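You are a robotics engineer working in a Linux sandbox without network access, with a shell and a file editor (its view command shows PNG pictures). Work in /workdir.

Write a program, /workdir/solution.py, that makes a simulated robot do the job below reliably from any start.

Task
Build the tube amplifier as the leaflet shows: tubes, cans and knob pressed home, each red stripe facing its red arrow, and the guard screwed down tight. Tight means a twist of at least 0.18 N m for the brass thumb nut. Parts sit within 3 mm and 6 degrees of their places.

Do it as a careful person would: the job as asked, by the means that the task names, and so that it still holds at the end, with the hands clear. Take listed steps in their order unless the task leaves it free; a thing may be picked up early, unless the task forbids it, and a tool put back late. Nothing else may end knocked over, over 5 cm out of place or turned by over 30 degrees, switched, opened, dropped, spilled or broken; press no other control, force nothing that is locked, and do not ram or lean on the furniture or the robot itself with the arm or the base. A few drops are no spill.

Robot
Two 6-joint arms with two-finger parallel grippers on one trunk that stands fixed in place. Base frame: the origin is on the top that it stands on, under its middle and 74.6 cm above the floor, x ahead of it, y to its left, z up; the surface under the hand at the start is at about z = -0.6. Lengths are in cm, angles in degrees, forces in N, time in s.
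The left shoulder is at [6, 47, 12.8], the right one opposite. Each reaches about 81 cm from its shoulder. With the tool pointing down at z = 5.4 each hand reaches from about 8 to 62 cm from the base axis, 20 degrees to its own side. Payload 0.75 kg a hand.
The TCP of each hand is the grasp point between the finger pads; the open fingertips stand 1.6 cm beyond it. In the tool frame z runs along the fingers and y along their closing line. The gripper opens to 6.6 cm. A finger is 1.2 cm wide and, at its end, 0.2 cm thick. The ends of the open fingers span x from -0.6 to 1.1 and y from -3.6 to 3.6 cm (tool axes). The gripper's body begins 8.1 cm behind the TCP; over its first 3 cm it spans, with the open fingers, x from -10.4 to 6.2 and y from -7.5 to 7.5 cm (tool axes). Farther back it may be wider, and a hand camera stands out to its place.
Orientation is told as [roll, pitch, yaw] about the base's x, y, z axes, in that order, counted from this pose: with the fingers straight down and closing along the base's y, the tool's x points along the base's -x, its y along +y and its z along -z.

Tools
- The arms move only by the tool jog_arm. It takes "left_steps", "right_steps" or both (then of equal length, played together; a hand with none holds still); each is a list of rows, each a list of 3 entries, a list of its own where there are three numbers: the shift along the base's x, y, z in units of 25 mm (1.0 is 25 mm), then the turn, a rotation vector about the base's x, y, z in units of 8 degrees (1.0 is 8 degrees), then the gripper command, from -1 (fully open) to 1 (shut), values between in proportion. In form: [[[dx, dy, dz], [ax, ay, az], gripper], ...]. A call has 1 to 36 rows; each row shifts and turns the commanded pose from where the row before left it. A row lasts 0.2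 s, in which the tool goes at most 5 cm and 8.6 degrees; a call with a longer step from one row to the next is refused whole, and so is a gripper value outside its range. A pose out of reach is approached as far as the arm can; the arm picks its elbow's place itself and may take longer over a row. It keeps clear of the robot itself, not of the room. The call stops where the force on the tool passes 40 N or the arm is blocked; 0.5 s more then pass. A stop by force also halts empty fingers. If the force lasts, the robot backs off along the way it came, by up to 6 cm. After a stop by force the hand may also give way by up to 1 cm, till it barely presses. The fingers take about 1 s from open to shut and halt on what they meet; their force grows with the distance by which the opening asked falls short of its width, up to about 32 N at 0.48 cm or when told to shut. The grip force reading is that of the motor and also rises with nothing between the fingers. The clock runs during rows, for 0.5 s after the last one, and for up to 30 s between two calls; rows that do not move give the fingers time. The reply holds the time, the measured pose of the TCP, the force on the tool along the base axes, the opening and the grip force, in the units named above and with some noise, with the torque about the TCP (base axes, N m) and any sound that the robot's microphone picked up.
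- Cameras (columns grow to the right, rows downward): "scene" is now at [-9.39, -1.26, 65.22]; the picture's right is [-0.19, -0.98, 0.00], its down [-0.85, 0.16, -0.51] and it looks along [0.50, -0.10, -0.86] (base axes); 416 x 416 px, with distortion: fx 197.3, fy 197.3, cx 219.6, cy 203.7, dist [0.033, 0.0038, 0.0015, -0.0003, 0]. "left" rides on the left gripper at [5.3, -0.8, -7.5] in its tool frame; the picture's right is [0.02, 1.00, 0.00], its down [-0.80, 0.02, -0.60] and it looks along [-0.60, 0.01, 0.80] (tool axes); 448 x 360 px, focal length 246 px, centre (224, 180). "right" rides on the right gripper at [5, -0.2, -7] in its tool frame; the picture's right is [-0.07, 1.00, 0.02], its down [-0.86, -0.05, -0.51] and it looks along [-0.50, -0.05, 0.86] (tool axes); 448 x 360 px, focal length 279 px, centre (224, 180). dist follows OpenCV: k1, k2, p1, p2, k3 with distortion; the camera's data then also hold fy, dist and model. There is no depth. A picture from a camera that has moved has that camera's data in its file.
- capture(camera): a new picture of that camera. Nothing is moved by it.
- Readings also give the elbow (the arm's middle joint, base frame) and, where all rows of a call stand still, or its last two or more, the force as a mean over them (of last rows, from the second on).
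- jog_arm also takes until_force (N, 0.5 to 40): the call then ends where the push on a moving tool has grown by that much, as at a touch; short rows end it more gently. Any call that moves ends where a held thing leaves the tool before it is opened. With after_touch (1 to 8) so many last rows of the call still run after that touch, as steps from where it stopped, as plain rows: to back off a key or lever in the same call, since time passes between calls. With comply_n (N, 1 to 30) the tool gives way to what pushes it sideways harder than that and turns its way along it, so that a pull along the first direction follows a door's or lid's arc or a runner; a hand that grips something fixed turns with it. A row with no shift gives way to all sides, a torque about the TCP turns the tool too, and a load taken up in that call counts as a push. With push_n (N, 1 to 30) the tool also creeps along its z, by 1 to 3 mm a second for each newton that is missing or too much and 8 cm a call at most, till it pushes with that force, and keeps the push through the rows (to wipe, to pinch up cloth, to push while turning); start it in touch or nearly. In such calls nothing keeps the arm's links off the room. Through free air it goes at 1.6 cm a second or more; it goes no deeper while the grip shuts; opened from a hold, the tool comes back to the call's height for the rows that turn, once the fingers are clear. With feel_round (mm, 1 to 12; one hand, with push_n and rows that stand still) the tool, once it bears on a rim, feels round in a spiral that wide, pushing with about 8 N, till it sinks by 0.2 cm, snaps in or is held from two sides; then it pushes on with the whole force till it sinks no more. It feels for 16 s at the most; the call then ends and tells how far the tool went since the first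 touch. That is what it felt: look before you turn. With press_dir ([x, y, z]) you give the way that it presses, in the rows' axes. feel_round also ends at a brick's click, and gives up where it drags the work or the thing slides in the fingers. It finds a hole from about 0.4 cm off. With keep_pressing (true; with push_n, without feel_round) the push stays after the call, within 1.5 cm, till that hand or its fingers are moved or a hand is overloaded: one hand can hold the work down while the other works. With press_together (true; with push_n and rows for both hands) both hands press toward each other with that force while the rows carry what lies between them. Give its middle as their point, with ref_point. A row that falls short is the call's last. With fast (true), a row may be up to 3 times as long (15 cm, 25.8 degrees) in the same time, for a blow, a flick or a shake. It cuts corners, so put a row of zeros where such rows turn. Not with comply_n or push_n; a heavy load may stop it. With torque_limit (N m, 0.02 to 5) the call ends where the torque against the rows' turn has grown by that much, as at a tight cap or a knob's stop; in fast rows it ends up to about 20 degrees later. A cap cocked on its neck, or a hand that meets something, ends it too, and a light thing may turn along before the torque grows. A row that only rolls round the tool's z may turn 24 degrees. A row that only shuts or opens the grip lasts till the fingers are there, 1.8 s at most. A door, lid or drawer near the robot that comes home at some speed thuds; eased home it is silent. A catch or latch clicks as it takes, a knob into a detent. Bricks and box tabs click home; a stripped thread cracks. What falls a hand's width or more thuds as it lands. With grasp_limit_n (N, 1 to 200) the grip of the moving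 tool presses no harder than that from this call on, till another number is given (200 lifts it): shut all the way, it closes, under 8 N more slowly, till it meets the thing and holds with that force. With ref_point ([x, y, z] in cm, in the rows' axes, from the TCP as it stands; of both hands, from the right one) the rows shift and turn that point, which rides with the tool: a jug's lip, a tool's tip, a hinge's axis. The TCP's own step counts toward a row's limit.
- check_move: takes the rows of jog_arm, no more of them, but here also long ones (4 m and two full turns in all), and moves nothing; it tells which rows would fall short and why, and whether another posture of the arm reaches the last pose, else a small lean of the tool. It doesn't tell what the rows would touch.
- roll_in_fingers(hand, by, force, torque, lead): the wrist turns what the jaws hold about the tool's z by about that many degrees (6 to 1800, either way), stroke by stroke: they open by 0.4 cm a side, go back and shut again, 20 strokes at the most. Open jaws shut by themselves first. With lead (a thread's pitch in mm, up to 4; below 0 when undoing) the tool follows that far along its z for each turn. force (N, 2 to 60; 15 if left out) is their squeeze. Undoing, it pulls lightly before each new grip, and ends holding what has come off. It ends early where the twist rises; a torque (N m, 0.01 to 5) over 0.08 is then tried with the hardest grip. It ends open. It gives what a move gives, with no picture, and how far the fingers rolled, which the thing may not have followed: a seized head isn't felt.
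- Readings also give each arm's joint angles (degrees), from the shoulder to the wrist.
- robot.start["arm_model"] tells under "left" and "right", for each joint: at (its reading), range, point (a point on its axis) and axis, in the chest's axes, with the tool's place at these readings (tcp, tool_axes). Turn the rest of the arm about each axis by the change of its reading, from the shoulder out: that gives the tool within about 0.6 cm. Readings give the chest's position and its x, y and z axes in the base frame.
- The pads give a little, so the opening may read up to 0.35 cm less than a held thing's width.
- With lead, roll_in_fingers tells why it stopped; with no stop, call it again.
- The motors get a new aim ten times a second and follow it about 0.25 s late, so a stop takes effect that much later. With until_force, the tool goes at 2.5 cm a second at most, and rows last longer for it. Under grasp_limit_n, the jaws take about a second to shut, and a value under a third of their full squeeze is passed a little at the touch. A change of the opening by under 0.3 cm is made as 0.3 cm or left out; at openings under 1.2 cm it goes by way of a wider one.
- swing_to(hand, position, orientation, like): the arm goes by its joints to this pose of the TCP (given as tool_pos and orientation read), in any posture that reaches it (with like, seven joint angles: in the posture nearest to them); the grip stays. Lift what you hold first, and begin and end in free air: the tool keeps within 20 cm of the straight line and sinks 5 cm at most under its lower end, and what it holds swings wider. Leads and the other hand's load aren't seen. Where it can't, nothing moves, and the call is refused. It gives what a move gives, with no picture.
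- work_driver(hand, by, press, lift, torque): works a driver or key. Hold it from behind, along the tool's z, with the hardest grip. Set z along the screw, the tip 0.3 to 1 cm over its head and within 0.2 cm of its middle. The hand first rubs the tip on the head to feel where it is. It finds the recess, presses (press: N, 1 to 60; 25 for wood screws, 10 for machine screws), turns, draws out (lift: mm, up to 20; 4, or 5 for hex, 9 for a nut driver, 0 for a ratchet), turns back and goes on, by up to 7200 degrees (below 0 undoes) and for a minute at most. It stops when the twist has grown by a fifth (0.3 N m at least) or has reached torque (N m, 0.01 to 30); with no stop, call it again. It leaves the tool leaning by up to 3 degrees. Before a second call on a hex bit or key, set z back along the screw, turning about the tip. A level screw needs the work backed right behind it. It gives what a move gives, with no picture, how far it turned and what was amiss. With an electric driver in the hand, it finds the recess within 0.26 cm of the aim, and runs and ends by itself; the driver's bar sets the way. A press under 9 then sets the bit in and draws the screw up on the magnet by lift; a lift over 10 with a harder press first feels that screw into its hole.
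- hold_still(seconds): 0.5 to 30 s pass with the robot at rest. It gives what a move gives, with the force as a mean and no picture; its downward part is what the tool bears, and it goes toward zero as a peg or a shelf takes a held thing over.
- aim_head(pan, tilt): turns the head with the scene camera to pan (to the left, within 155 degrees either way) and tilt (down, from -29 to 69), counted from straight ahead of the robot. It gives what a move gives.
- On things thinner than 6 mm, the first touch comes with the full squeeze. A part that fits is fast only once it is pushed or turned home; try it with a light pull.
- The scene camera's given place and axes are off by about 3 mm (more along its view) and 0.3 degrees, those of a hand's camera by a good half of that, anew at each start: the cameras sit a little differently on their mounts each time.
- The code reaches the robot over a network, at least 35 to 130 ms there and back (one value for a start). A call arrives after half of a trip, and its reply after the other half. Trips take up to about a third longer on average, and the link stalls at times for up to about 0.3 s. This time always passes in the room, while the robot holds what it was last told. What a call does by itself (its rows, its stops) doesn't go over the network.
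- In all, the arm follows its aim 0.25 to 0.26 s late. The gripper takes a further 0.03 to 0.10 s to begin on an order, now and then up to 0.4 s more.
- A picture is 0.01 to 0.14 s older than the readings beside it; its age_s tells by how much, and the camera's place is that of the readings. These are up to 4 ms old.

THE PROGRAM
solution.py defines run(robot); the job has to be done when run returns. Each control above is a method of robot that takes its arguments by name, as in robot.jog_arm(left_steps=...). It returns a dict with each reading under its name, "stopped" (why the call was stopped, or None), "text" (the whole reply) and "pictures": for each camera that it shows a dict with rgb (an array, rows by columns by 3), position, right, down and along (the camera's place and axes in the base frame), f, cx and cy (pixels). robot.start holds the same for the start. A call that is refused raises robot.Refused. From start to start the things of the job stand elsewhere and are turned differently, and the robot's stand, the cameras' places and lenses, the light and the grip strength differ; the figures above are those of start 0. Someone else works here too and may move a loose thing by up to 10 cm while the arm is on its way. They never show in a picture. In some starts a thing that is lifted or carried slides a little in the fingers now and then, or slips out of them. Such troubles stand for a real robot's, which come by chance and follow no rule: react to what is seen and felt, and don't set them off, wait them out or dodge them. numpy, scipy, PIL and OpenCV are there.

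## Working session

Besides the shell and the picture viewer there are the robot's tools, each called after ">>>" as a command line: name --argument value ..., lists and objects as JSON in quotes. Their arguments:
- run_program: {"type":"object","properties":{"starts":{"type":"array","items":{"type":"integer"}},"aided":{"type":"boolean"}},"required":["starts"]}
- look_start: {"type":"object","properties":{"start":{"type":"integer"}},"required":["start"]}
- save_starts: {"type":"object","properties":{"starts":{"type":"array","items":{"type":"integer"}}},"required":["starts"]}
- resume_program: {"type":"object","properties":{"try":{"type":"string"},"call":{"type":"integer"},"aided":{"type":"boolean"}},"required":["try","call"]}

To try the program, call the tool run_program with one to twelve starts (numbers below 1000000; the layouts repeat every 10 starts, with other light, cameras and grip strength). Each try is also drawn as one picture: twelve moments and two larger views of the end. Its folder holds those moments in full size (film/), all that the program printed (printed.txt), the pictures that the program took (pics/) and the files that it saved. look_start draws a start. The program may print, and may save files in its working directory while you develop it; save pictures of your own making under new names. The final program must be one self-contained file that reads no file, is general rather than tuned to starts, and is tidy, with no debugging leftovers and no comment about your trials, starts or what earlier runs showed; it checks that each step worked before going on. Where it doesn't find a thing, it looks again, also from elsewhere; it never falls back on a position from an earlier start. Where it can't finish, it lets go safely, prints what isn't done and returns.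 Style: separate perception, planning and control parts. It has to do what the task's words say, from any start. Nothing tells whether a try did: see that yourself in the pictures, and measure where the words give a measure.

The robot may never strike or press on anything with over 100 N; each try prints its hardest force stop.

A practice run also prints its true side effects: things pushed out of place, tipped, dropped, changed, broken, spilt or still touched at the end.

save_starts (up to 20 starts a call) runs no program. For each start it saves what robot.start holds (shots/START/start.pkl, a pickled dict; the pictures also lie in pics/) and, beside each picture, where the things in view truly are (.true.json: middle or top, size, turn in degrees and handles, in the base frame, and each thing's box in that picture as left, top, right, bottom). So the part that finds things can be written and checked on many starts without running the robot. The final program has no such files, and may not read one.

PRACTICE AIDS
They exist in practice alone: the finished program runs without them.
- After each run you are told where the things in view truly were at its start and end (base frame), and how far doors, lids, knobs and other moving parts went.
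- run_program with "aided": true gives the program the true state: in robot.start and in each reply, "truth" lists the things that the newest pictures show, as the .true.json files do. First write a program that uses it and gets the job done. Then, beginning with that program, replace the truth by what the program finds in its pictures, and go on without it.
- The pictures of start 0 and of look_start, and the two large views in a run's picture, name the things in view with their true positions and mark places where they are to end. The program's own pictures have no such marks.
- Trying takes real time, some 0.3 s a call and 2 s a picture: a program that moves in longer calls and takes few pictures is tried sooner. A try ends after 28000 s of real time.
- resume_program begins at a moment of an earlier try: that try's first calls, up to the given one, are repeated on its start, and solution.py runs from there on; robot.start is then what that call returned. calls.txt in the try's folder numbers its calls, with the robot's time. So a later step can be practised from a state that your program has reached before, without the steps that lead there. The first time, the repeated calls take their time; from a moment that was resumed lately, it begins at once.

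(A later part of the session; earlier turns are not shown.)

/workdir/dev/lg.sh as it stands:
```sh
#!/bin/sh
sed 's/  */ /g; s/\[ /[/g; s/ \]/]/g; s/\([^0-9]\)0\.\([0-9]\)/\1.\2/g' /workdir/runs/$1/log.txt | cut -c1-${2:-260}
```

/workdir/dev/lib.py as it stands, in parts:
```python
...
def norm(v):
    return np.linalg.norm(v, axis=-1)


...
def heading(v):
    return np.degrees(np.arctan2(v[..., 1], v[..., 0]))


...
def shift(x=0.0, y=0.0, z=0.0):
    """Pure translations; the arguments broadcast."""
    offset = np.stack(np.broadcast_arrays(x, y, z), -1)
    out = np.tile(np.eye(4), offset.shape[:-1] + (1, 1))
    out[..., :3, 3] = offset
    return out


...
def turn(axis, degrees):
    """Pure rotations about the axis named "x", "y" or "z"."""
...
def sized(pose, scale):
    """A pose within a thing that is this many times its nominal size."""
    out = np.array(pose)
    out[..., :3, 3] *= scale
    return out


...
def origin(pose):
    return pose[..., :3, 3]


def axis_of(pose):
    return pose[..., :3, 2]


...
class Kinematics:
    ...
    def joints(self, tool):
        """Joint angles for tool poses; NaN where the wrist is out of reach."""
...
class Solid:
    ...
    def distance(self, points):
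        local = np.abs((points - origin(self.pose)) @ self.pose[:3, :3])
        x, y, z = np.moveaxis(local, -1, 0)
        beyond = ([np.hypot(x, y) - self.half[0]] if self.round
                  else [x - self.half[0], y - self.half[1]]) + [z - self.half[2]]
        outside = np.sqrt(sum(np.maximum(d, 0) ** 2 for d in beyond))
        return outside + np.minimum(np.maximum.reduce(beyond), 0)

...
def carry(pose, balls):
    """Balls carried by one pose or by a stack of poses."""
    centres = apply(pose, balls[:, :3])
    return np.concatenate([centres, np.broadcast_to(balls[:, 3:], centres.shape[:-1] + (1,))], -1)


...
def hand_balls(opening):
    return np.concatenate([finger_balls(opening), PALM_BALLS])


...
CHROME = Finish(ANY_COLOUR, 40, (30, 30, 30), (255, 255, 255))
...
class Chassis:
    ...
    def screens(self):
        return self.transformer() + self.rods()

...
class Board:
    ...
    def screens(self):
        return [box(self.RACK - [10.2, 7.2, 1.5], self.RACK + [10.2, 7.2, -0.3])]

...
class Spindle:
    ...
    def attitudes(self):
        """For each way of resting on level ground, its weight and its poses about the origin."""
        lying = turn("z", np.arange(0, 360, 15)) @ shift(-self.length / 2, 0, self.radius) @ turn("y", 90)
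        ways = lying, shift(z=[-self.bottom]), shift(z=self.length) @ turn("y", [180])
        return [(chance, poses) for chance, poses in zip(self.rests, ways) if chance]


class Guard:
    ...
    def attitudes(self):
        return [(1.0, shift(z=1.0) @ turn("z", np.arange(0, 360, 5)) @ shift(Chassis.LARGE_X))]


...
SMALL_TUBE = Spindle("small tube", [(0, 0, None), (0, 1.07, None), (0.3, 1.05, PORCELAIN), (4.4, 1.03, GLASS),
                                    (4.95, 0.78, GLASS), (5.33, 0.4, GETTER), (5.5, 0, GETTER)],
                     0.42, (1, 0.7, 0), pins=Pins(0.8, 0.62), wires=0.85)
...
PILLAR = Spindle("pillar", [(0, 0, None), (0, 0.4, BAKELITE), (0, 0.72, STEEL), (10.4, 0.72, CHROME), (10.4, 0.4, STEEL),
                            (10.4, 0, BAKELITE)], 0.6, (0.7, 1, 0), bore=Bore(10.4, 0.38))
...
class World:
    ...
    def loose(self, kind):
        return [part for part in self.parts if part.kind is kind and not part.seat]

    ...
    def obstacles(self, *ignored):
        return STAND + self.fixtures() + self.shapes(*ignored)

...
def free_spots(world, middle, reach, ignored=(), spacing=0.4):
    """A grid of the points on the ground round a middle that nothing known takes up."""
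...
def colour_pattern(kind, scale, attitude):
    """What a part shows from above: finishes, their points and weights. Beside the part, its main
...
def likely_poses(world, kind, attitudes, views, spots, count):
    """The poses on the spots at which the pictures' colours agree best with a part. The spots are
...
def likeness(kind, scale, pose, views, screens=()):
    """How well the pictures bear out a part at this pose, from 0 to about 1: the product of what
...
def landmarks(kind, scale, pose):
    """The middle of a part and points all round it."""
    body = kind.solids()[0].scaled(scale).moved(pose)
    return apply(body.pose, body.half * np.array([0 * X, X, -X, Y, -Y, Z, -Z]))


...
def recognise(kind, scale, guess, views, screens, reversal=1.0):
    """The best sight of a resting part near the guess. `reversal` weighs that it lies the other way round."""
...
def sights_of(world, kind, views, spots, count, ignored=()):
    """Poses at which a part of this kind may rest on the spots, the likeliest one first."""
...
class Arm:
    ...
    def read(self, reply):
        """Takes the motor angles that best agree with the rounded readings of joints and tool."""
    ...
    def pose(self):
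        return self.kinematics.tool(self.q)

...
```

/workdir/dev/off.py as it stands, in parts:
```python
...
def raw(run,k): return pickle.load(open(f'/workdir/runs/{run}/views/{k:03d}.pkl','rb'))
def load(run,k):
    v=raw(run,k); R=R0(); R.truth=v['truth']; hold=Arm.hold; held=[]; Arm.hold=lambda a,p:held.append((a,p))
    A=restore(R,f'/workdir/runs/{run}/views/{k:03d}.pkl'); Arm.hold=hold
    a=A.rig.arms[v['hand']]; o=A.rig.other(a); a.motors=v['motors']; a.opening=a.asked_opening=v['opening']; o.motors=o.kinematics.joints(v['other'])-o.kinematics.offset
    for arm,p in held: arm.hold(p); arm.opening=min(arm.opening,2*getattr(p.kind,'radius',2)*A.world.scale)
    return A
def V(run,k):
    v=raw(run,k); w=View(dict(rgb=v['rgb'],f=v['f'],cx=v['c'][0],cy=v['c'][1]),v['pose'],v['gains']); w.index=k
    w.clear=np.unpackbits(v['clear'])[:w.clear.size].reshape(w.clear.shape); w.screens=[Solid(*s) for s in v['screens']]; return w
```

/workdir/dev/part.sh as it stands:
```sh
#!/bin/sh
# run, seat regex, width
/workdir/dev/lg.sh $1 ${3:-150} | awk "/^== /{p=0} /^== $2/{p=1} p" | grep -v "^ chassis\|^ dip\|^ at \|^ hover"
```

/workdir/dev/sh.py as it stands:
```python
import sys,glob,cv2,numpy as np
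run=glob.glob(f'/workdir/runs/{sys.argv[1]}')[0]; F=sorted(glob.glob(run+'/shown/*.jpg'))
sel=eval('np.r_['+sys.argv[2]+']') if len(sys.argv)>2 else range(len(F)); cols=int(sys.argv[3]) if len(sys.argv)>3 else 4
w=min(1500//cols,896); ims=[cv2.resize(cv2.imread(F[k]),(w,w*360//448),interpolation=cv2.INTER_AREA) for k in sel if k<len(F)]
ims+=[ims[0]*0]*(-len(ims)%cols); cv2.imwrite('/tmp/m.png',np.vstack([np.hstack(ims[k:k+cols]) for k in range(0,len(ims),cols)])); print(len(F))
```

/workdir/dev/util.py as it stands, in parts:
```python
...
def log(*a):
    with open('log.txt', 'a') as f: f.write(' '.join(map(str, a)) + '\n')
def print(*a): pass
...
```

```bash
cd /workdir; cat > dev/m16.py <<'E'
exec(open('/workdir/dev/off.py').read())
A=load('028_start33',105); W=A.world; a=A.rig.arms['left']
part=min(W.loose(SMALL_TUBE),key=lambda p:norm(origin(p.pose)-[19,55,0]))
print('q',a.q, 'axis',axis_of(a.pose), origin(part.pose), axis_of(part.pose))
for d in (0,2.9,4,5,5.5):
    t=a.pose@shift(z=d); q=a.kinematics.joints(t)
    balls=carry(t,hand_balls(2.5))
    print(d,origin(t),q,[ (i,round(float((s.distance(balls[:,:3])-balls[:,3]).min()),2),int(np.argmin(s.distance(balls[:,:3])-balls[:,3]))) for i,s in enumerate(W.obstacles(part)) if (s.distance(balls[:,:3])-balls[:,3]).min()<1.5])
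for k in (105,106): print([(t['name'],t['centre'],t['size'] if 'size' in t else None,t['yaw']) for t in raw('028_start33',k)['truth'] if 'board' in t['name'] or 'small' in t['name']])
print(origin(W.board),heading(W.board[:3,0]),W.scale)
E
python3 dev/m16.py
```

```text
q [-13.17  -0.66 133.11 -12.23  79.92 136.63] axis [-0.55  0.08 -0.83] [19.14 54.99  0.46] [-0.86  0.52 -0.01]
0 [21.95 55.11  6.03] [-13.17  -0.66 133.11 -12.23  79.92 136.63] []
2.9 [20.34 55.35  3.63] [-14.49   0.84 137.73 -13.28  73.75 137.09] [(7, 1.12, 2), (8, 0.97, 20)]
4 [19.73 55.45  2.72] [-15.03   1.62 139.38 -13.77  71.3  137.33] [(6, 1.18, 2), (7, 0.21, 2), (8, 0.63, 26)]
5 [19.18 55.53  1.89] [-15.54   2.44 140.83 -14.26  69.03 137.59] [(6, 0.35, 2), (7, -0.1, 14), (8, 0.37, 32)]
5.5 [18.9  55.57  1.47] [-15.81   2.88 141.54 -14.53  67.87 137.73] [(6, -0.06, 2), (7, -0.25, 14), (8, 0.26, 32)]
[('small vacuum tube', [37.5, 24.2, 8.5], [2.0, 2.0, 6.1], 144.0), ('small vacuum tube', [17.3, 56.2, 0.5], [2.0, 2.0, 6.1], 149.0), ('amplifier project board', [34.7, 17.3, 0.9], [79.9, 32.2, 2.9], -92.0)]
[('small vacuum tube', [39.0, 24.7, 8.5], [2.0, 2.0, 6.1], 142.0), ('small vacuum tube', [17.3, 56.2, 0.5], [2.0, 2.0, 6.1], 149.0), ('amplifier project board', [36.1, 17.9, 0.9], [79.9, 32.2, 2.9], -94.0)]
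[34.59 17.12  0.34] -92.54248637816993 0.9748738949146747
```

```bash
cd /workdir; python3 dev/sh.py 028_start33 85:93 4; python3 - <<'E'
import pickle
for k in range(125,137):
    v=pickle.load(open(f'/workdir/runs/028_start33/views/{k:03d}.pkl','rb'))
    print(k,v['call'],[(t['centre'],t['tilt']) for t in v['truth'] if 'pillar' in t['name']])
E
```

```text
117
125 861 [([40.8, -2.4, 5.5], 0), ([44.1, -10.9, 5.5], 0)]
126 866 [([40.8, -2.4, 5.5], 0), ([44.1, -10.9, 5.5], 0)]
127 869 [([40.8, -2.4, 5.5], 0), ([44.1, -10.9, 5.5], 0)]
128 876 [([40.8, -2.4, 5.5], 0), ([44.1, -10.9, 5.5], 0)]
129 881 [([40.8, -2.4, 5.5], 0), ([44.1, -10.9, 5.5], 0)]
130 884 [([40.8, -2.4, 5.5], 0), ([44.1, -10.9, 5.5], 0)]
131 891 [([40.8, -2.4, 5.5], 0), ([44.1, -10.9, 5.5], 0)]
132 899 [([47.1, -1.9, 1.1], 90), ([44.1, -10.9, 5.5], 0)]
133 904 [([47.1, -1.9, 1.1], 90), ([44.1, -10.9, 5.5], 0)]
134 907 [([47.1, -1.9, 1.1], 90), ([44.1, -10.9, 5.5], 0)]
135 910 [([47.1, -1.9, 1.1], 90), ([44.1, -10.9, 5.5], 0)]
136 913 [([47.1, -1.9, 1.1], 90), ([44.1, -10.9, 5.5], 0)]
```

View /tmp/m.png

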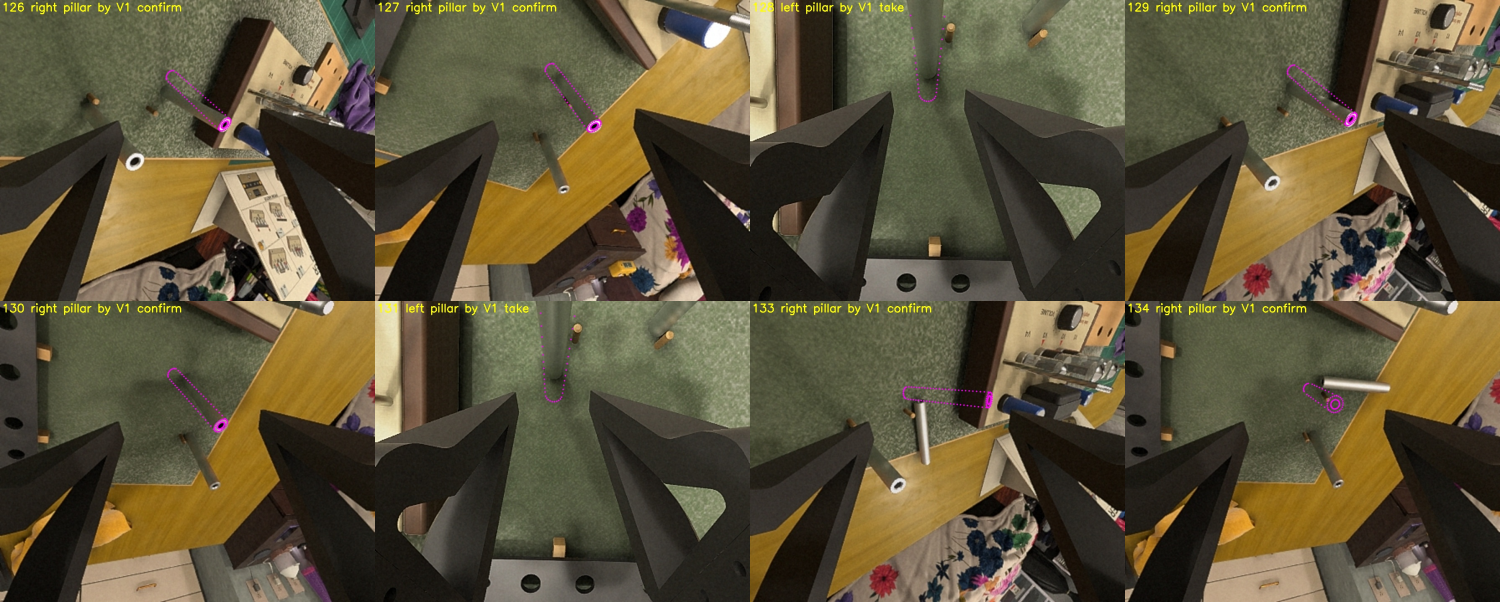

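```bash
cd /workdir; sh dev/lg.sh 028_start43 400 | grep -B4 -A3 "# 812\|# 866" | grep -v chassis; cat > dev/m16.py <<'E'
exec(open('/workdir/dev/off.py').read())
run='028_start33'
A=load(run,137); W=A.world
print([(p.kind.name,origin(p.pose)) for p in W.parts if not p.seat])
views=[V(run,k) for k in (135,136,137)]
t=[t for t in raw(run,137)['truth'] if 'pillar' in t['name']][0]; print(t)
spots=free_spots(W,[40,-2,2],(14,14))
for s in sights_of(W,PILLAR,views,spots,6): print(round(s.likeness,2),landmarks(PILLAR,W.scale,s.pose)[0],axis_of(s.pose))
for ch,att in PILLAR.attitudes(): print(ch,[landmarks(PILLAR,W.scale,g)[0] for g in likely_poses(W,PILLAR,att,views,spots,8)])
g=shift(47,-2.0,W.board[2,3])@turn('z',t['yaw'])@sized(PILLAR.attitudes()[0][1][0],W.scale)
s=recognise(PILLAR,W.scale,g,views,W.screens()); print(s.likeness,landmarks(PILLAR,W.scale,s.pose)[0],axis_of(s.pose),likeness.clues.T)
print([(f is CHROME,len(p),w) for f,p,w in colour_pattern(PILLAR,W.scale,sized(PILLAR.attitudes()[0][1][0],W.scale))])
E
python3 dev/m16.py; cat src/20_shapes.py | sed -n '/^class Finish/,/^def /p'; sed -n '/^class View/,/^def /p' src/30_vision.py
```

```text
 rim [.72 -0. 1.] T[.7 -.1 .9] t1 y73
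 hover T[0. -0. 1.4] t0 y73
 dip 0:-2/0 1:40/0 0:60/0 2:72/0 4:118/0 i -1 [-5. -6. -1.]
 felt True [.03 -.01 .3] T[.1 -0. .3] t0 y73
 # 812 jog_arm 1392.3 stopped in row 6 (right hand): the force on the tool passed its limit at 40 N (the readings are from after the stop); the commanded pose is now the measured one
 dip 0:-1/0 0:10/0 2:10/0 2:8/0 4:10/15 7:17/13 10:18/12 i 3 [-2. -2. 2.]
 pushed [.09 .1 .16] T[0. -0. .1] t1 y73
 released T[0. -0. .1] t0 y73
--
 confirm .23 [.05 -.03 -.01] 1
 misfit [.13 -.12 1.46] T[0. -0. .1] t0 y73
 top left 0@[.0,.1,6.2] [-.03 .13 0.]
 # 866 jog_arm 1473.0 stopped in row 3 (left hand): the force on the tool passed its limit at 40 N (the readings are from after the stop); the commanded pose is now the measured one
 dip 9:98/31 8:98/28 9:100/20 11:101/20 11:101/20 13:102/20 14:102/20 16:102/19 18:102/18 21:103/18 23:103/16 26:102/17 29:103/16 32:103/16 i 4 [-0. -0. 4.]
 pressed T[0. .1 .1] t0 y74
 confirm .04 [.17 .08 -.22] 7
[('pillar', array([ 43.52, -10.85,   0.22])), ('thumb nut', array([15.46, -8.61, -0.5 ])), ('guard', array([22.72, -8.18,  1.71]))]
{'name': 'guard pillar', 'centre': [47.1, -1.9, 1.1], 'size': [1.5, 1.4, 10.1], 'yaw': 96.0, 'tilt': 90, 'foot_top_z': [0.1, 2.1]}
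0.24 [25.63 -4.58  1.08] [-0.12 -0.99  0.05]
0.23 [46.35  7.87  6.11] [-0.01  1.    0.07]
0.18 [39.83  6.85 10.34] [ 0.05 -0.01  1.  ]
0.1 [37.31  4.09  0.46] [-0.99 -0.08 -0.08]
0.03 [34.28  5.27 10.28] [-0.3 -0.3  0.9]
0.01 [47.61 -4.47  5.41] [-0.51 -0.09  0.86]
0.0 [26.34 -1.78  5.51] [0.   0.12 0.99]
0.0 [50.74 -4.72  4.76] [0.03 0.07 1.  ]
0.0 [44.92 -5.87  5.77] [-0.16 -0.33  0.93]
0.7 [array([46.  ,  8.  ,  5.95]), array([36.8 ,  3.6 ,  1.04]), array([26.  , -4.  ,  1.04]), array([46.8 , -2.  ,  1.04]), array([50.  ,  0.8 ,  0.07]), array([47.6 ,  5.6 ,  1.04]), array([40.  ,  3.2 ,  1.04]), array([26.  , -1.6 ,  1.04])]
1 [array([40.4 ,  6.8 , 10.31]), array([26.8 , -1.6 ,  5.41]), array([50.8 , -4.4 ,  4.44]), array([45.6 , -5.6 ,  5.41]), array([34.8 ,  5.6 , 10.31]), array([48.  , -5.2 ,  5.41]), array([39.2 , -1.6 ,  5.41]), array([41.2 , -1.2 ,  5.41])]
0.0 [47.18 -2.79  2.38] [-0.44  0.89  0.1 ] [[-44.06   6.92   2.     0.1    8.09]
 [301.     7.2    6.     0.1   21.  ]]
[(True, 60, np.float64(1.0)), (True, 13, -1.0)]
class Finish:
    """A kind of surface: the colour by which it stands out, and its shades from dim to bright."""

    def __init__(self, contrast, tolerance, *shades):
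        self.contrast = np.array(contrast, float)
        colours = np.column_stack(grid(*[np.arange(2, 256, 4, dtype=np.float32)] * 3))
        misses = []
        for dim, bright in zip(np.array(shades), np.array(shades[1:])):
            share = np.clip((colours - dim) @ (bright - dim) / np.sum((bright - dim) ** 2), 0, 1)
            misses.append(norm(colours - dim - share[:, None] * (bright - dim)))
        spread = tolerance * (0.5 + colours.mean(1) / 200)
        self.chances = (1 / (1 + (np.min(misses, 0) / spread) ** 4)).astype(np.float32).reshape(64, 64, 64)

    def chance(self, rgb):
        """How well colours agree with this finish, from 0 to 1."""
        return self.chances[tuple(np.moveaxis(np.clip(rgb[..., :3], 0, 255).astype(int) // 4, -1, 0))]


def join(edges):
class View:
    """A picture without distortion, its camera's pose, and which of its pixels show the work."""

    def __init__(self, picture, pose, gains=1.0):
        self.pose = pose
        self.focal = picture["f"]
        self.centre = np.array([picture["cx"], picture["cy"]]) - 0.5
        rgb = np.ascontiguousarray(picture["rgb"])
        if "dist" in picture:
            lens = np.array([[self.focal, 0, self.centre[0]],
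                             [0, picture.get("fy", self.focal), self.centre[1]], [0, 0, 1]])
            ideal = np.array([[self.focal, 0, self.centre[0]], [0, self.focal, self.centre[1]], [0, 0, 1]])
            maps = cv2.initUndistortRectifyMap(lens, np.asarray(picture["dist"], float), None, ideal,
                                               rgb.shape[1::-1], cv2.CV_32FC1)
            rgb = cv2.remap(rgb, *maps, cv2.INTER_CUBIC)
        self.rgb = rgb
        smooth = cv2.GaussianBlur(np.minimum(rgb * gains, 250 * np.min(gains)).astype(np.float32), (0, 0), 0.7)
        self.image = np.dstack([smooth, np.ptp(smooth, axis=2)])
        self.clear = np.zeros(rgb.shape[:2], np.uint8)
        self.clear[3:-3, 3:-3] = 1
        self.screens = []

    @property
    def eye(self):
        return origin(self.pose)

    def local(self, points):
        return (points - self.eye) @ self.pose[:3, :3]

    def pixels(self, points):
        local = self.local(points)
        return local[..., :2] / np.maximum(local[..., 2:], 0.1) * self.focal + self.centre

    def rays(self, pixels):
        flat = (pixels - self.centre) / self.focal
        return np.concatenate([flat, np.ones_like(flat[..., :1])], -1) @ self.pose[:3, :3].T

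    def on_level(self, pixels, height):
        rays = self.rays(np.asarray(pixels, float))
        return self.eye + rays * (height - self.eye[2]) / np.minimum(rays[..., 2:], -1e-3)

    def blank(self, corners, border):
        """Marks what the hull of these corners covers as not showing the work."""
        hull = cv2.convexHull(np.clip(self.pixels(corners), -5000, 5000).astype(np.int32))
        cv2.fillConvexPoly(self.clear, hull, 0)
        cv2.polylines(self.clear, [hull], True, 0, 2 * border + 1)

    def sees(self, points, screens=()):
        seen = sample(self.clear, self.pixels(points)) > 0
        for solid in (*self.screens, *screens):
            seen &= ~solid.hides(points, self.eye)
        return seen

    @lru_cache(maxsize=12)
    def slopes(self, blur):
        """How the picture, smoothed by `blur` pixels, changes to the right and downward."""
        smooth = cv2.GaussianBlur(self.image, (0, 0), blur)
        return [cv2.Sobel(smooth, cv2.CV_32F, *order, scale=np.hypot(blur, 1) / 8) * self.clear[..., None]
                for order in ((1, 0), (0, 1))]

    @lru_cache(maxsize=48)
    def presence(self, finish):
        """For each pixel, how surely it shows a small thing of this finish."""
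        rgb = self.image[..., :3]
        backdrop = cv2.medianBlur(np.minimum(rgb[::4, ::4], 255).astype(np.uint8), 27)
        unlike = norm(rgb - cv2.resize(backdrop, self.clear.shape[::-1]))
        shown = finish.chance(rgb) * np.tanh(cv2.GaussianBlur(unlike, (0, 0), 3) / 14) ** 2 * self.clear
        return cv2.GaussianBlur(shown, (0, 0), 2)

    def normals(self, pose, edges):
        """Pixels of the edges of a shape at one pose or many, and their outward unit normals."""
        pixels = self.pixels(apply(pose, edges.points))
        along = self.pixels(apply(pose, edges.points + 0.01 * edges.tangents)) - pixels
        out = self.pixels(apply(pose, edges.points + 0.01 * edges.outward)) - pixels
        normals = unit(along[..., ::-1] * [-1, 1])
        return pixels, normals * np.where(dot(normals, out) < 0, -1, 1)[..., None]


def visible_edges(shape, scale, pose, view, screens=()):
```

```bash
cd /workdir; cat dev/m14.py; cat dev/lib.py | head -3; cat build.sh; sh dev/part.sh 028_start41 "" 170 | tail -14; sh dev/part.sh 028_start49 "" 170 | grep -v "^ File\|^ ^" | tail -22 | head -12
```

```text
exec(open('/workdir/dev/m4.py').read())
from multiprocessing import Pool
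def W2(r,k):
    u,v=raw(r,k),raw(r,k+1); w=V(r,k); w.clear[:]=0; w.clear[3:-3,3:-3]=1
    for s in (-1,1):
        w.blank(apply(u['tool'],finger_corners(u['opening'],s)),5)
        if s*apply(inverse(v['tool']),w.eye)[1]>=v['opening']/2: w.blank(apply(v['tool'],finger_corners(v['opening'],s)),5)
    return w
def good():
    for f in sorted(glob.glob('/workdir/runs/028_*/log.txt')):
        for l in open(f):
            m=re.match(r'\s+hold (\d+) \[(.*?)\] ([\d. ]+) (\d) err \[(.*?)\]',l)
            if m:
                a=np.abs(np.array(m[5].split(),float)); a[3]=min(a[3],abs(180-a[3]))
                if a[:3].max()<=.3 and a[3]<3.1: yield f.split('/')[3],int(m[1]),int(m[4])
def setup(r,k,n):
    v=raw(r,k+n-1); name,pose=[(p[0],p[1]) for p in v['parts'] if p[3]][0]
    W=World(v['scale'],v['chassis'],v['board'],[Part(K[p[0]],p[1]) for p in v['parts'] if not p[3]])
    return K[name],v['scale'],pose,v['tool'],([W2(r,k)] if n==2 else [])+[V(r,k+n-1)],W.screens()
def case(c):
    cv2.setNumThreads(1)
    kind,sc,pose,tool,views,scr=setup(*c); pads=tool@shift(.3,0,1); rng=np.random.default_rng(c[1]); out=[]
    ends=sc*(kind.leads() if kind is GUARD else np.outer([0,kind.length],Z))
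    for fake in (0,1):
        g=pose if not fake else pads@turn('y',rng.uniform(-18,18))@inverse(pads)@pose@shift(z=rng.uniform(-1,1)*bool(kind.slender))
        w,o=views[0],views[-1]
        slight,wide=np.hypot([[0.15, 0.06, 0.15, 0.6, 2, 0.6], [0.35, 0.08, 0.35, 0.8, 6, 0.8]],.25*(w is not o)*np.repeat([1,3],3))
        ways,leans=grid([-1,0,1] if kind.slender else [0],[-13,0,13]); rows=[]
        for start,spread in [(g,slight)]+[(s,wide) for s in pads@turn('y',leans)@inverse(pads)@g@shift(z=ways)]:
            a=held_sight(kind,sc,start,tool,w,scr,spread); ca=likeness.clues.copy(); b,cb=a,ca
            q=squared_up(kind,a.pose,tool)
            if w is not o: b=held_sight(kind,sc,q,tool,o,scr,[0.25, 0.06, 0.2, 0.6, 1.2, 0.6]); cb=likeness.clues.copy()
            rows.append([a.likeness,b.likeness,*ca[0],*cb[0],*[norm(apply(p,ends)-apply(pose,ends)).max() for p in (g,q,b.pose)]])
        out.append((c,kind.name,fake,np.array(rows)))
    return out
if sys.argv[0].endswith('m14.py'):
    with Pool(2) as p: R=sum(p.map(case,list(good()),4),[])
    pickle.dump(R,open('/tmp/slides.pkl','wb')); print(len(R))
"""Builds the tube amplifier: cans, large tubes, small tubes, knob, pillars, guard, thumb nuts.

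Lengths are in cm, angles in degrees, forces in N. A pose is a 4 x 4 matrix.
#!/bin/sh
# no arguments: the clean program; otherwise the debug lines stay and the given files are appended
cd /workdir
python3 - "$@" <<'PY'
import sys, glob
src=[open(f).read().strip('\n') for f in sorted(glob.glob('src/*.py'))]
text='\n\n\n'.join(src+[open(f).read().strip('\n') for f in sys.argv[1:]])+'\n'
if len(sys.argv)==1: text=''.join(l for l in text.splitlines(True) if not l.rstrip().endswith('#dev'))
open('solution.py','w').write(text)
open('dev/lib.py','w').write('\n\n\n'.join(src)+'\n')
compile(text,'solution.py','exec')
PY
 File "solution.py", line 1941, in glide
 step = untwist(inverse(self.pose) @ target)
 File "solution.py", line 91, in untwist
 spin = Rotation.from_matrix(pose[..., :3, :3]).as_rotvec(degrees=True)
 ~~~~~~~~~~~~~~~~~~~~^^^^^^^^^^^^^^^^^^^
 File "scipy/spatial/transform/_rotation.pyx", line 1159, in scipy.spatial.transform._rotation.Rotation.from_matrix
 u, s, vh = gufunc(a, signature=signature)
 ~~~~~~^^^^^^^^^^^^^^^^^^^^^^^^
 raise LinAlgError("SVD did not converge")
numpy.linalg.LinAlgError: SVD did not converge

rss 365 cpu 137
 try: f(Spy(robot))
 ~^^^^^^^^^^^^
 _run(robot); W = RIG[0].world
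 ~~~~^^^^^^^
 assembly.fill(seat)
 ~~~~~~~~~~~~~^^^^^^
 self.fitter.insert(self.handler.bring(seat), seat)
 ~~~~~~~~~~~~~~~~~~^^^^^^^^^^^^^^^^^^^^^^^^^^^^^^^^
 felt = self.enter(arm, seat, goal) @ goal
 ~~~~~~~~~~^^^^^^^^^^^^^^^^^
 mouth = self.find_rim(arm, shift(z=self.world.scale * seat.entry) @ goal)
 arm.glide(arm.above(beside @ tool, .8), speed=.5, rest=3)
```

```bash
cd /workdir; python3 - <<'E'
import glob,re,collections
D=collections.defaultdict(list); L=collections.defaultdict(list); T=collections.defaultdict(list)
for f in sorted(glob.glob('runs/02[5-8]_*/log.txt')):
    seat=None; rel=False
    for l in open(f):
        if l.startswith('=='): seat=l.split()[1]; rel=False
        if 'released' in l: rel=True
        if 'SETBACK' in l: rel=False
        m=re.match(r'\s+confirm ([\d.]+)',l)
        if m: (D if rel else L)[seat].append(float(m[1]))
        if l.startswith('  pick'): pk=True
        if l.startswith('  pass'): pk=False
        if l.startswith('  take') and pk: T[seat].append(float(l.split()[-1]))
for n,X in (('seated',D),('loose',L),('take',T)):
  for k,v in X.items(): print(n,k,len(v),sorted(v)[:14],sorted(v)[len(v)//2])
E
sh dev/part.sh 028_start37 "pillar" 150 | tail -22; sed -n '/def joints/,/def jacobian/p' src/10_geometry.py
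```

```text
seated can 58 [0.0, 0.0, 0.44, 0.5, 0.52, 0.52, 0.54, 0.56, 0.57, 0.58, 0.59, 0.6, 0.61, 0.63] 0.71
seated knob 1 [1.08] 1.08
seated pillar 25 [0.63, 0.64, 0.64, 0.7, 0.72, 0.81, 0.84, 0.85, 0.86, 0.86, 0.87, 0.89, 0.98, 0.98] 0.98
seated guard 12 [0.38, 0.44, 0.49, 0.52, 0.52, 0.55, 0.55, 0.59, 0.6, 0.62, 0.63, 0.66] 0.55
seated thumb 20 [0.26, 0.46, 0.6, 0.62, 0.71, 0.8, 0.82, 0.94, 0.96, 0.97, 1.03, 1.04, 1.05, 1.07] 1.03
seated large 2 [0.0, 0.44] 0.44
seated small 1 [0.05] 0.05
loose can 57 [0.0, 0.0, 0.27, 0.46, 0.48, 0.51, 0.53, 0.54, 0.56, 0.56, 0.57, 0.6, 0.61, 0.61] 0.72
loose large 46 [0.0, 0.0, 0.0, 0.0, 0.0, 0.05, 0.08, 0.13, 0.15, 0.25, 0.25, 0.35, 0.39, 0.39] 0.57
loose small 41 [0.0, 0.0, 0.0, 0.0, 0.01, 0.04, 0.22, 0.23, 0.65, 0.65, 0.65, 0.67, 0.68, 0.79] 0.9
loose knob 20 [0.0, 0.81, 0.85, 0.87, 0.88, 0.94, 0.97, 0.97, 1.0, 1.0, 1.02, 1.03, 1.04, 1.04] 1.02
loose pillar 45 [0.0, 0.0, 0.0, 0.0, 0.01, 0.02, 0.19, 0.27, 0.57, 0.65, 0.7, 0.8, 0.82, 0.86] 0.94
loose guard 15 [0.7, 0.73, 0.79, 0.79, 0.79, 0.82, 0.83, 0.83, 0.87, 0.89, 0.89, 0.9, 0.9, 0.91] 0.83
loose thumb 41 [0.0, 0.0, 0.57, 0.59, 0.65, 0.77, 0.82, 0.83, 0.85, 0.86, 0.89, 0.91, 0.91, 0.91] 1.01
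take can 48 [0.03, 0.04, 0.07, 0.23, 0.42, 0.46, 0.5, 0.52, 0.55, 0.67, 0.67, 0.69, 0.71, 0.72] 0.93
take large 39 [0.04, 0.07, 0.12, 0.15, 0.24, 0.25, 0.26, 0.27, 0.28, 0.29, 0.34, 0.37, 0.45, 0.45] 0.61
take small 33 [0.28, 0.41, 0.59, 0.6, 0.67, 0.68, 0.77, 0.78, 0.82, 0.83, 0.84, 0.86, 0.86, 0.87] 0.99
take knob 19 [0.0, 0.5, 0.62, 0.69, 0.71, 0.8, 0.86, 0.87, 0.87, 0.87, 0.92, 0.94, 0.94, 0.94] 0.87
take pillar 27 [0.15, 0.16, 0.4, 0.41, 0.42, 0.56, 0.74, 0.76, 0.79, 0.81, 0.81, 0.85, 0.86, 0.87] 0.87
take guard 15 [0.57, 0.61, 0.66, 0.67, 0.7, 0.75, 0.8, 0.83, 0.83, 0.86, 0.87, 0.9, 0.91, 0.93] 0.83
take thumb 29 [0.6, 0.73, 0.74, 0.74, 0.74, 0.75, 0.85, 0.88, 0.91, 0.91, 0.94, 0.96, 0.98, 0.98] 0.99
 confirm .89 [-.36 .3 -.04] 7
 misfit [.47 -.04 6.54] T[-.3 1.4 -.1] t0 y53
SETBACK 899 98 the pillar by V4 is not home ['secure']
 confirm .65 [.12 .33 .02] 5
 confirm .86 [-.22 .17 -.34] 3
 misfit [.51 -.02 5.27] T[-.3 1.4 -.1] t0 y53
SETBACK 918 102 the pillar by V4 is not home ['secure']
 confirm .93 [.32 -.12 -.25] 10
 confirm .82 [-.26 1.05 -.17] 6
SETBACK 938 106 the pillar by V4 is not in its seat ['secure', 'rests_well']
 confirm .92 [.27 -.16 -.23] 10
 confirm .8 [.32 .07 -.02] 2
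 misfit [.6 .04 10.16] T[-.3 1.4 -.1] t0 y53
SETBACK 958 110 the pillar by V4 is not home ['secure']
 confirm .94 [.09 -.16 -.27] 10
 confirm 1.04 [.02 .63 -.1] 4
 misfit [.48 -.06 5.92] T[-.3 1.4 -.1] t0 y53
SETBACK 978 114 the pillar by V4 is not home ['secure']
 confirm .98 [.17 -.15 -.25] 10
 confirm .9 [.63 .18 .01] 4
 misfit [.8 .06 10.4] T[-.3 1.4 -.1] t0 y53
SETBACK 998 118 the pillar by V4 is not home ['secure']
    def joints(self, tool):
        """Joint angles for tool poses; NaN where the wrist is out of reach."""
        tool = inverse(self.foot) @ tool
        reach = origin(tool) - self.HAND * axis_of(tool)
        swing, radius = heading(reach), norm(reach[..., :2])
        upper, kink = np.hypot(*self.UPPER_ARM), np.arctan2(*self.UPPER_ARM)
        cosine = (dot(reach, reach) - upper ** 2 - self.FOREARM ** 2) / (2 * upper * self.FOREARM)
        bend = np.arccos(np.where(np.abs(cosine) <= 1, cosine, np.nan))
        lean = np.arctan2(radius, reach[..., 2]) - np.arctan2(
            self.FOREARM * np.sin(bend), upper + self.FOREARM * np.cos(bend))
        rest = turn("y", -np.degrees(lean + bend)) @ turn("z", -swing) @ tool
        return np.stack([
            self.side * swing, np.degrees(lean - kink), np.degrees(bend + kink),
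            self.side * heading(rest[..., :3, 2]),
            np.degrees(np.arccos(np.clip(rest[..., 2, 2], -1, 1))),
            self.side * np.degrees(np.arctan2(rest[..., 2, 1], -rest[..., 2, 0]))], -1)

    def slack(self, q):
        """Degrees left to the nearest joint limit; negative where out of reach."""
        motors = q - self.offset
        return np.nan_to_num(np.minimum(motors - self.LOW, self.HIGH - motors).min(-1), nan=-99.0)

    def jacobian(self, q, point=None):
```

```bash
cd /workdir; sh dev/lg.sh 028_start58 150 | awk '/^== /{p=0} /^== guard/{p=1} p' | grep -v "chassis\|dip\|hover"| head -32; sh dev/lg.sh 028_start58 150 | grep -B7 "not home" | cut -c1-130; sh dev/lg.sh 028_start42 220 | grep -B4 "held up"; sh dev/part.sh 028_start55 "can" 130 | sed -n 1,22p
```

```text
== guard 975 1722.2 108
 confirm .9 [-.02 0. -.08] 0
 pick 3.2 right 0@[4.0,.0,.3] 5.9 [28.45 -24.01 1.99]
 take: off [-.01 -.01 .01 -.01 .05 .06] .66
 at [.02 .02 -.03 -.27 .07 -0.]
 shut 5.79 32.9
SETBACK 995 111 the fingers did not shut on the guard ['bring', 'pick_up', 'grasp']
 confirm .89 [-.01 -.01 .03] 0
 pick 3.4 right 9@[4.0,-.0,.3] 5.9 [28.45 -24.01 2.01]
 take: off [0. .01 .02 -.03 -.03 0.] .75
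 at [.03 .03 .01 -.1 .23 .28]
 shut 5.79 33.4
SETBACK 1017 114 the fingers did not shut on the guard ['bring', 'pick_up', 'grasp']
 confirm .9 [.01 .01 .02] 0
 pick 3.4 right 36@[.0,.0,.3] 5.9 [28.47 -24. 2.01]
 take: off [-.03 -.01 .02 -.01 .05 .02] .67
 at [.05 -.02 -.05 .28 -.15 -.35]
 shut 3.78 33.2
 seating cost inf
 pass 4.2 180@[4.0,.0,.2] [22.6 -15.72 15.03]
 hold 160 [-.01 -0. .09 -.26 .15 .26] .02 .01 1 err [0. .2 .2 .2] [0. .2 .3 .2]
 take: off [-.3 -.11 -.17 .21 -.72 -.64] .79
 at [.03 .01 -.03 .12 -.08 .11]
 shut 3.83 33.4
 hold 162 [.11 -.01 -.15 -.05 .11 .01] .37 .37 1 err [-.2 -.3 -.4 -1.4] [-.1 -.3 -.5 -1.3]
 seating cost 1.0
 hold 163 [.01 -.01 0. .02 .09 .05] .43 .57 1 err [-.2 .1 -.5 .8] [-.2 .1 -.5 .7]
 rim [.57 .16 2.05] T[.5 .2 1.5] t180 y0
 felt False [-.13 .07 2.] T[-.2 .1 1.5] t180 y0
 felt True [.15 -.18 .75] T[.1 -.1 .3] t179 y0
 pushed [.16 -.17 .75] T[.1 -.1 .3] t179 y0
 released T[0. -.1 -.1] t180 y0
 tw 8/15 14/16 19/24 21/27 17/30 23/33 21/32 20/32 18/34 16/30 20/28 14/33 16/29
 turn .16 [-0. 0. .04] [.01 .11 .03] [.06 .08 .04] [.1 -.1 .2 -.3 -.1] T[-.8 -.3 -.1] t0 y-105
 screwed True T[-.8 -.3 -.1] t0 y-105
 chassis [-.17 .04 .02 0. .01 .11] .36 64 C[41.8, 5.6] 99.0 W[43. 5.8 5.5] 103.4
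 chassis again (array([-.57, .79, .05, -0. , -0. , -5.02]), np.float64(.62), 643) C[41.8, 5.6] 99.0 W[43. 5.8 5.5] 103.4
 confirm .26 [1.05 .18 .47] 5
 misfit [.78 .52 4.95] T[.1 -0. -.1] t0 y-105
SETBACK 1669 173 the thumb nut by V1 is not home ['secure']
 seating cost inf
 pass 3.4 9@[.0,.0,3.2] [23.19 -12.49 7.38]
 hold 115 [-.12 .02 -.23 .01 .11 .16] .28 .31 .37 2 err [.1 -.1 .1 .2] [-0. -.1 -.1 .1]
 # 780 jog_arm 1448.9 stopped in row 18 (right hand): the arm was blocked (arm near the robot's body); the commanded pose is now the measured one
SETBACK 780 81 the right arm was held up on its way ['bring', 'pass_on', 'approach', 'reach', 'travel']
== can C1 104 184.0 0
 confirm .61 [0. .01 -0.] 1
 pick 3.6 left 90@[-.1,.0,1.0] 4.5 [44.59 20.71 1.44]
 take: off [.06 .01 .03 .01 -.05 -.02] 1.2
 shut 2.32 25.3
 seating cost inf
 pass 3.9 17@[.0,.0,3.9] [23.65 -12.14 7.06]
 hold 35 [-.03 -.01 -.02 0. -.07 -.02] .22 .25 1.13 2 err [.1 -0. .2 -.9] [.1 -0. .2 -.9]
 take: off [-.01 -.19 -.02 -.04 -.01 .07] .32
 shut 2.32 25.1
 hold 38 [-.06 0. .13 -.01 .15 0.] 1.13 1.14 .8 2 err [0. -0. -.1 -.2] [-0. -0. 0. -.1]
 seating cost 1.3
 rim [-.57 .27 1.05] T[-.5 .1 .9] t3 y70
 felt False [-.01 -.13 1.01] T[-0. -.4 .8] t3 y71
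 felt False [.01 .32 .91] T[-0. 0. .8] t6 y70
 felt False [.04 .07 .93] T[-0. -.2 .8] t7 y70
 felt False [-.19 -.06 .97] T[-.2 -.4 .9] t9 y70
 felt False [.12 -.11 .94] T[.1 -.5 .9] t9 y70
 felt False [-.16 -.03 .96] T[-.2 -.4 .9] t10 y70
 felt True [.2 .42 .82] T[.1 0. .8] t11 y70
 pushed [.14 .43 .77] T[.1 .1 .8] t10 y71
 released T[1.6 3.1 -1.5] t97 y59
```

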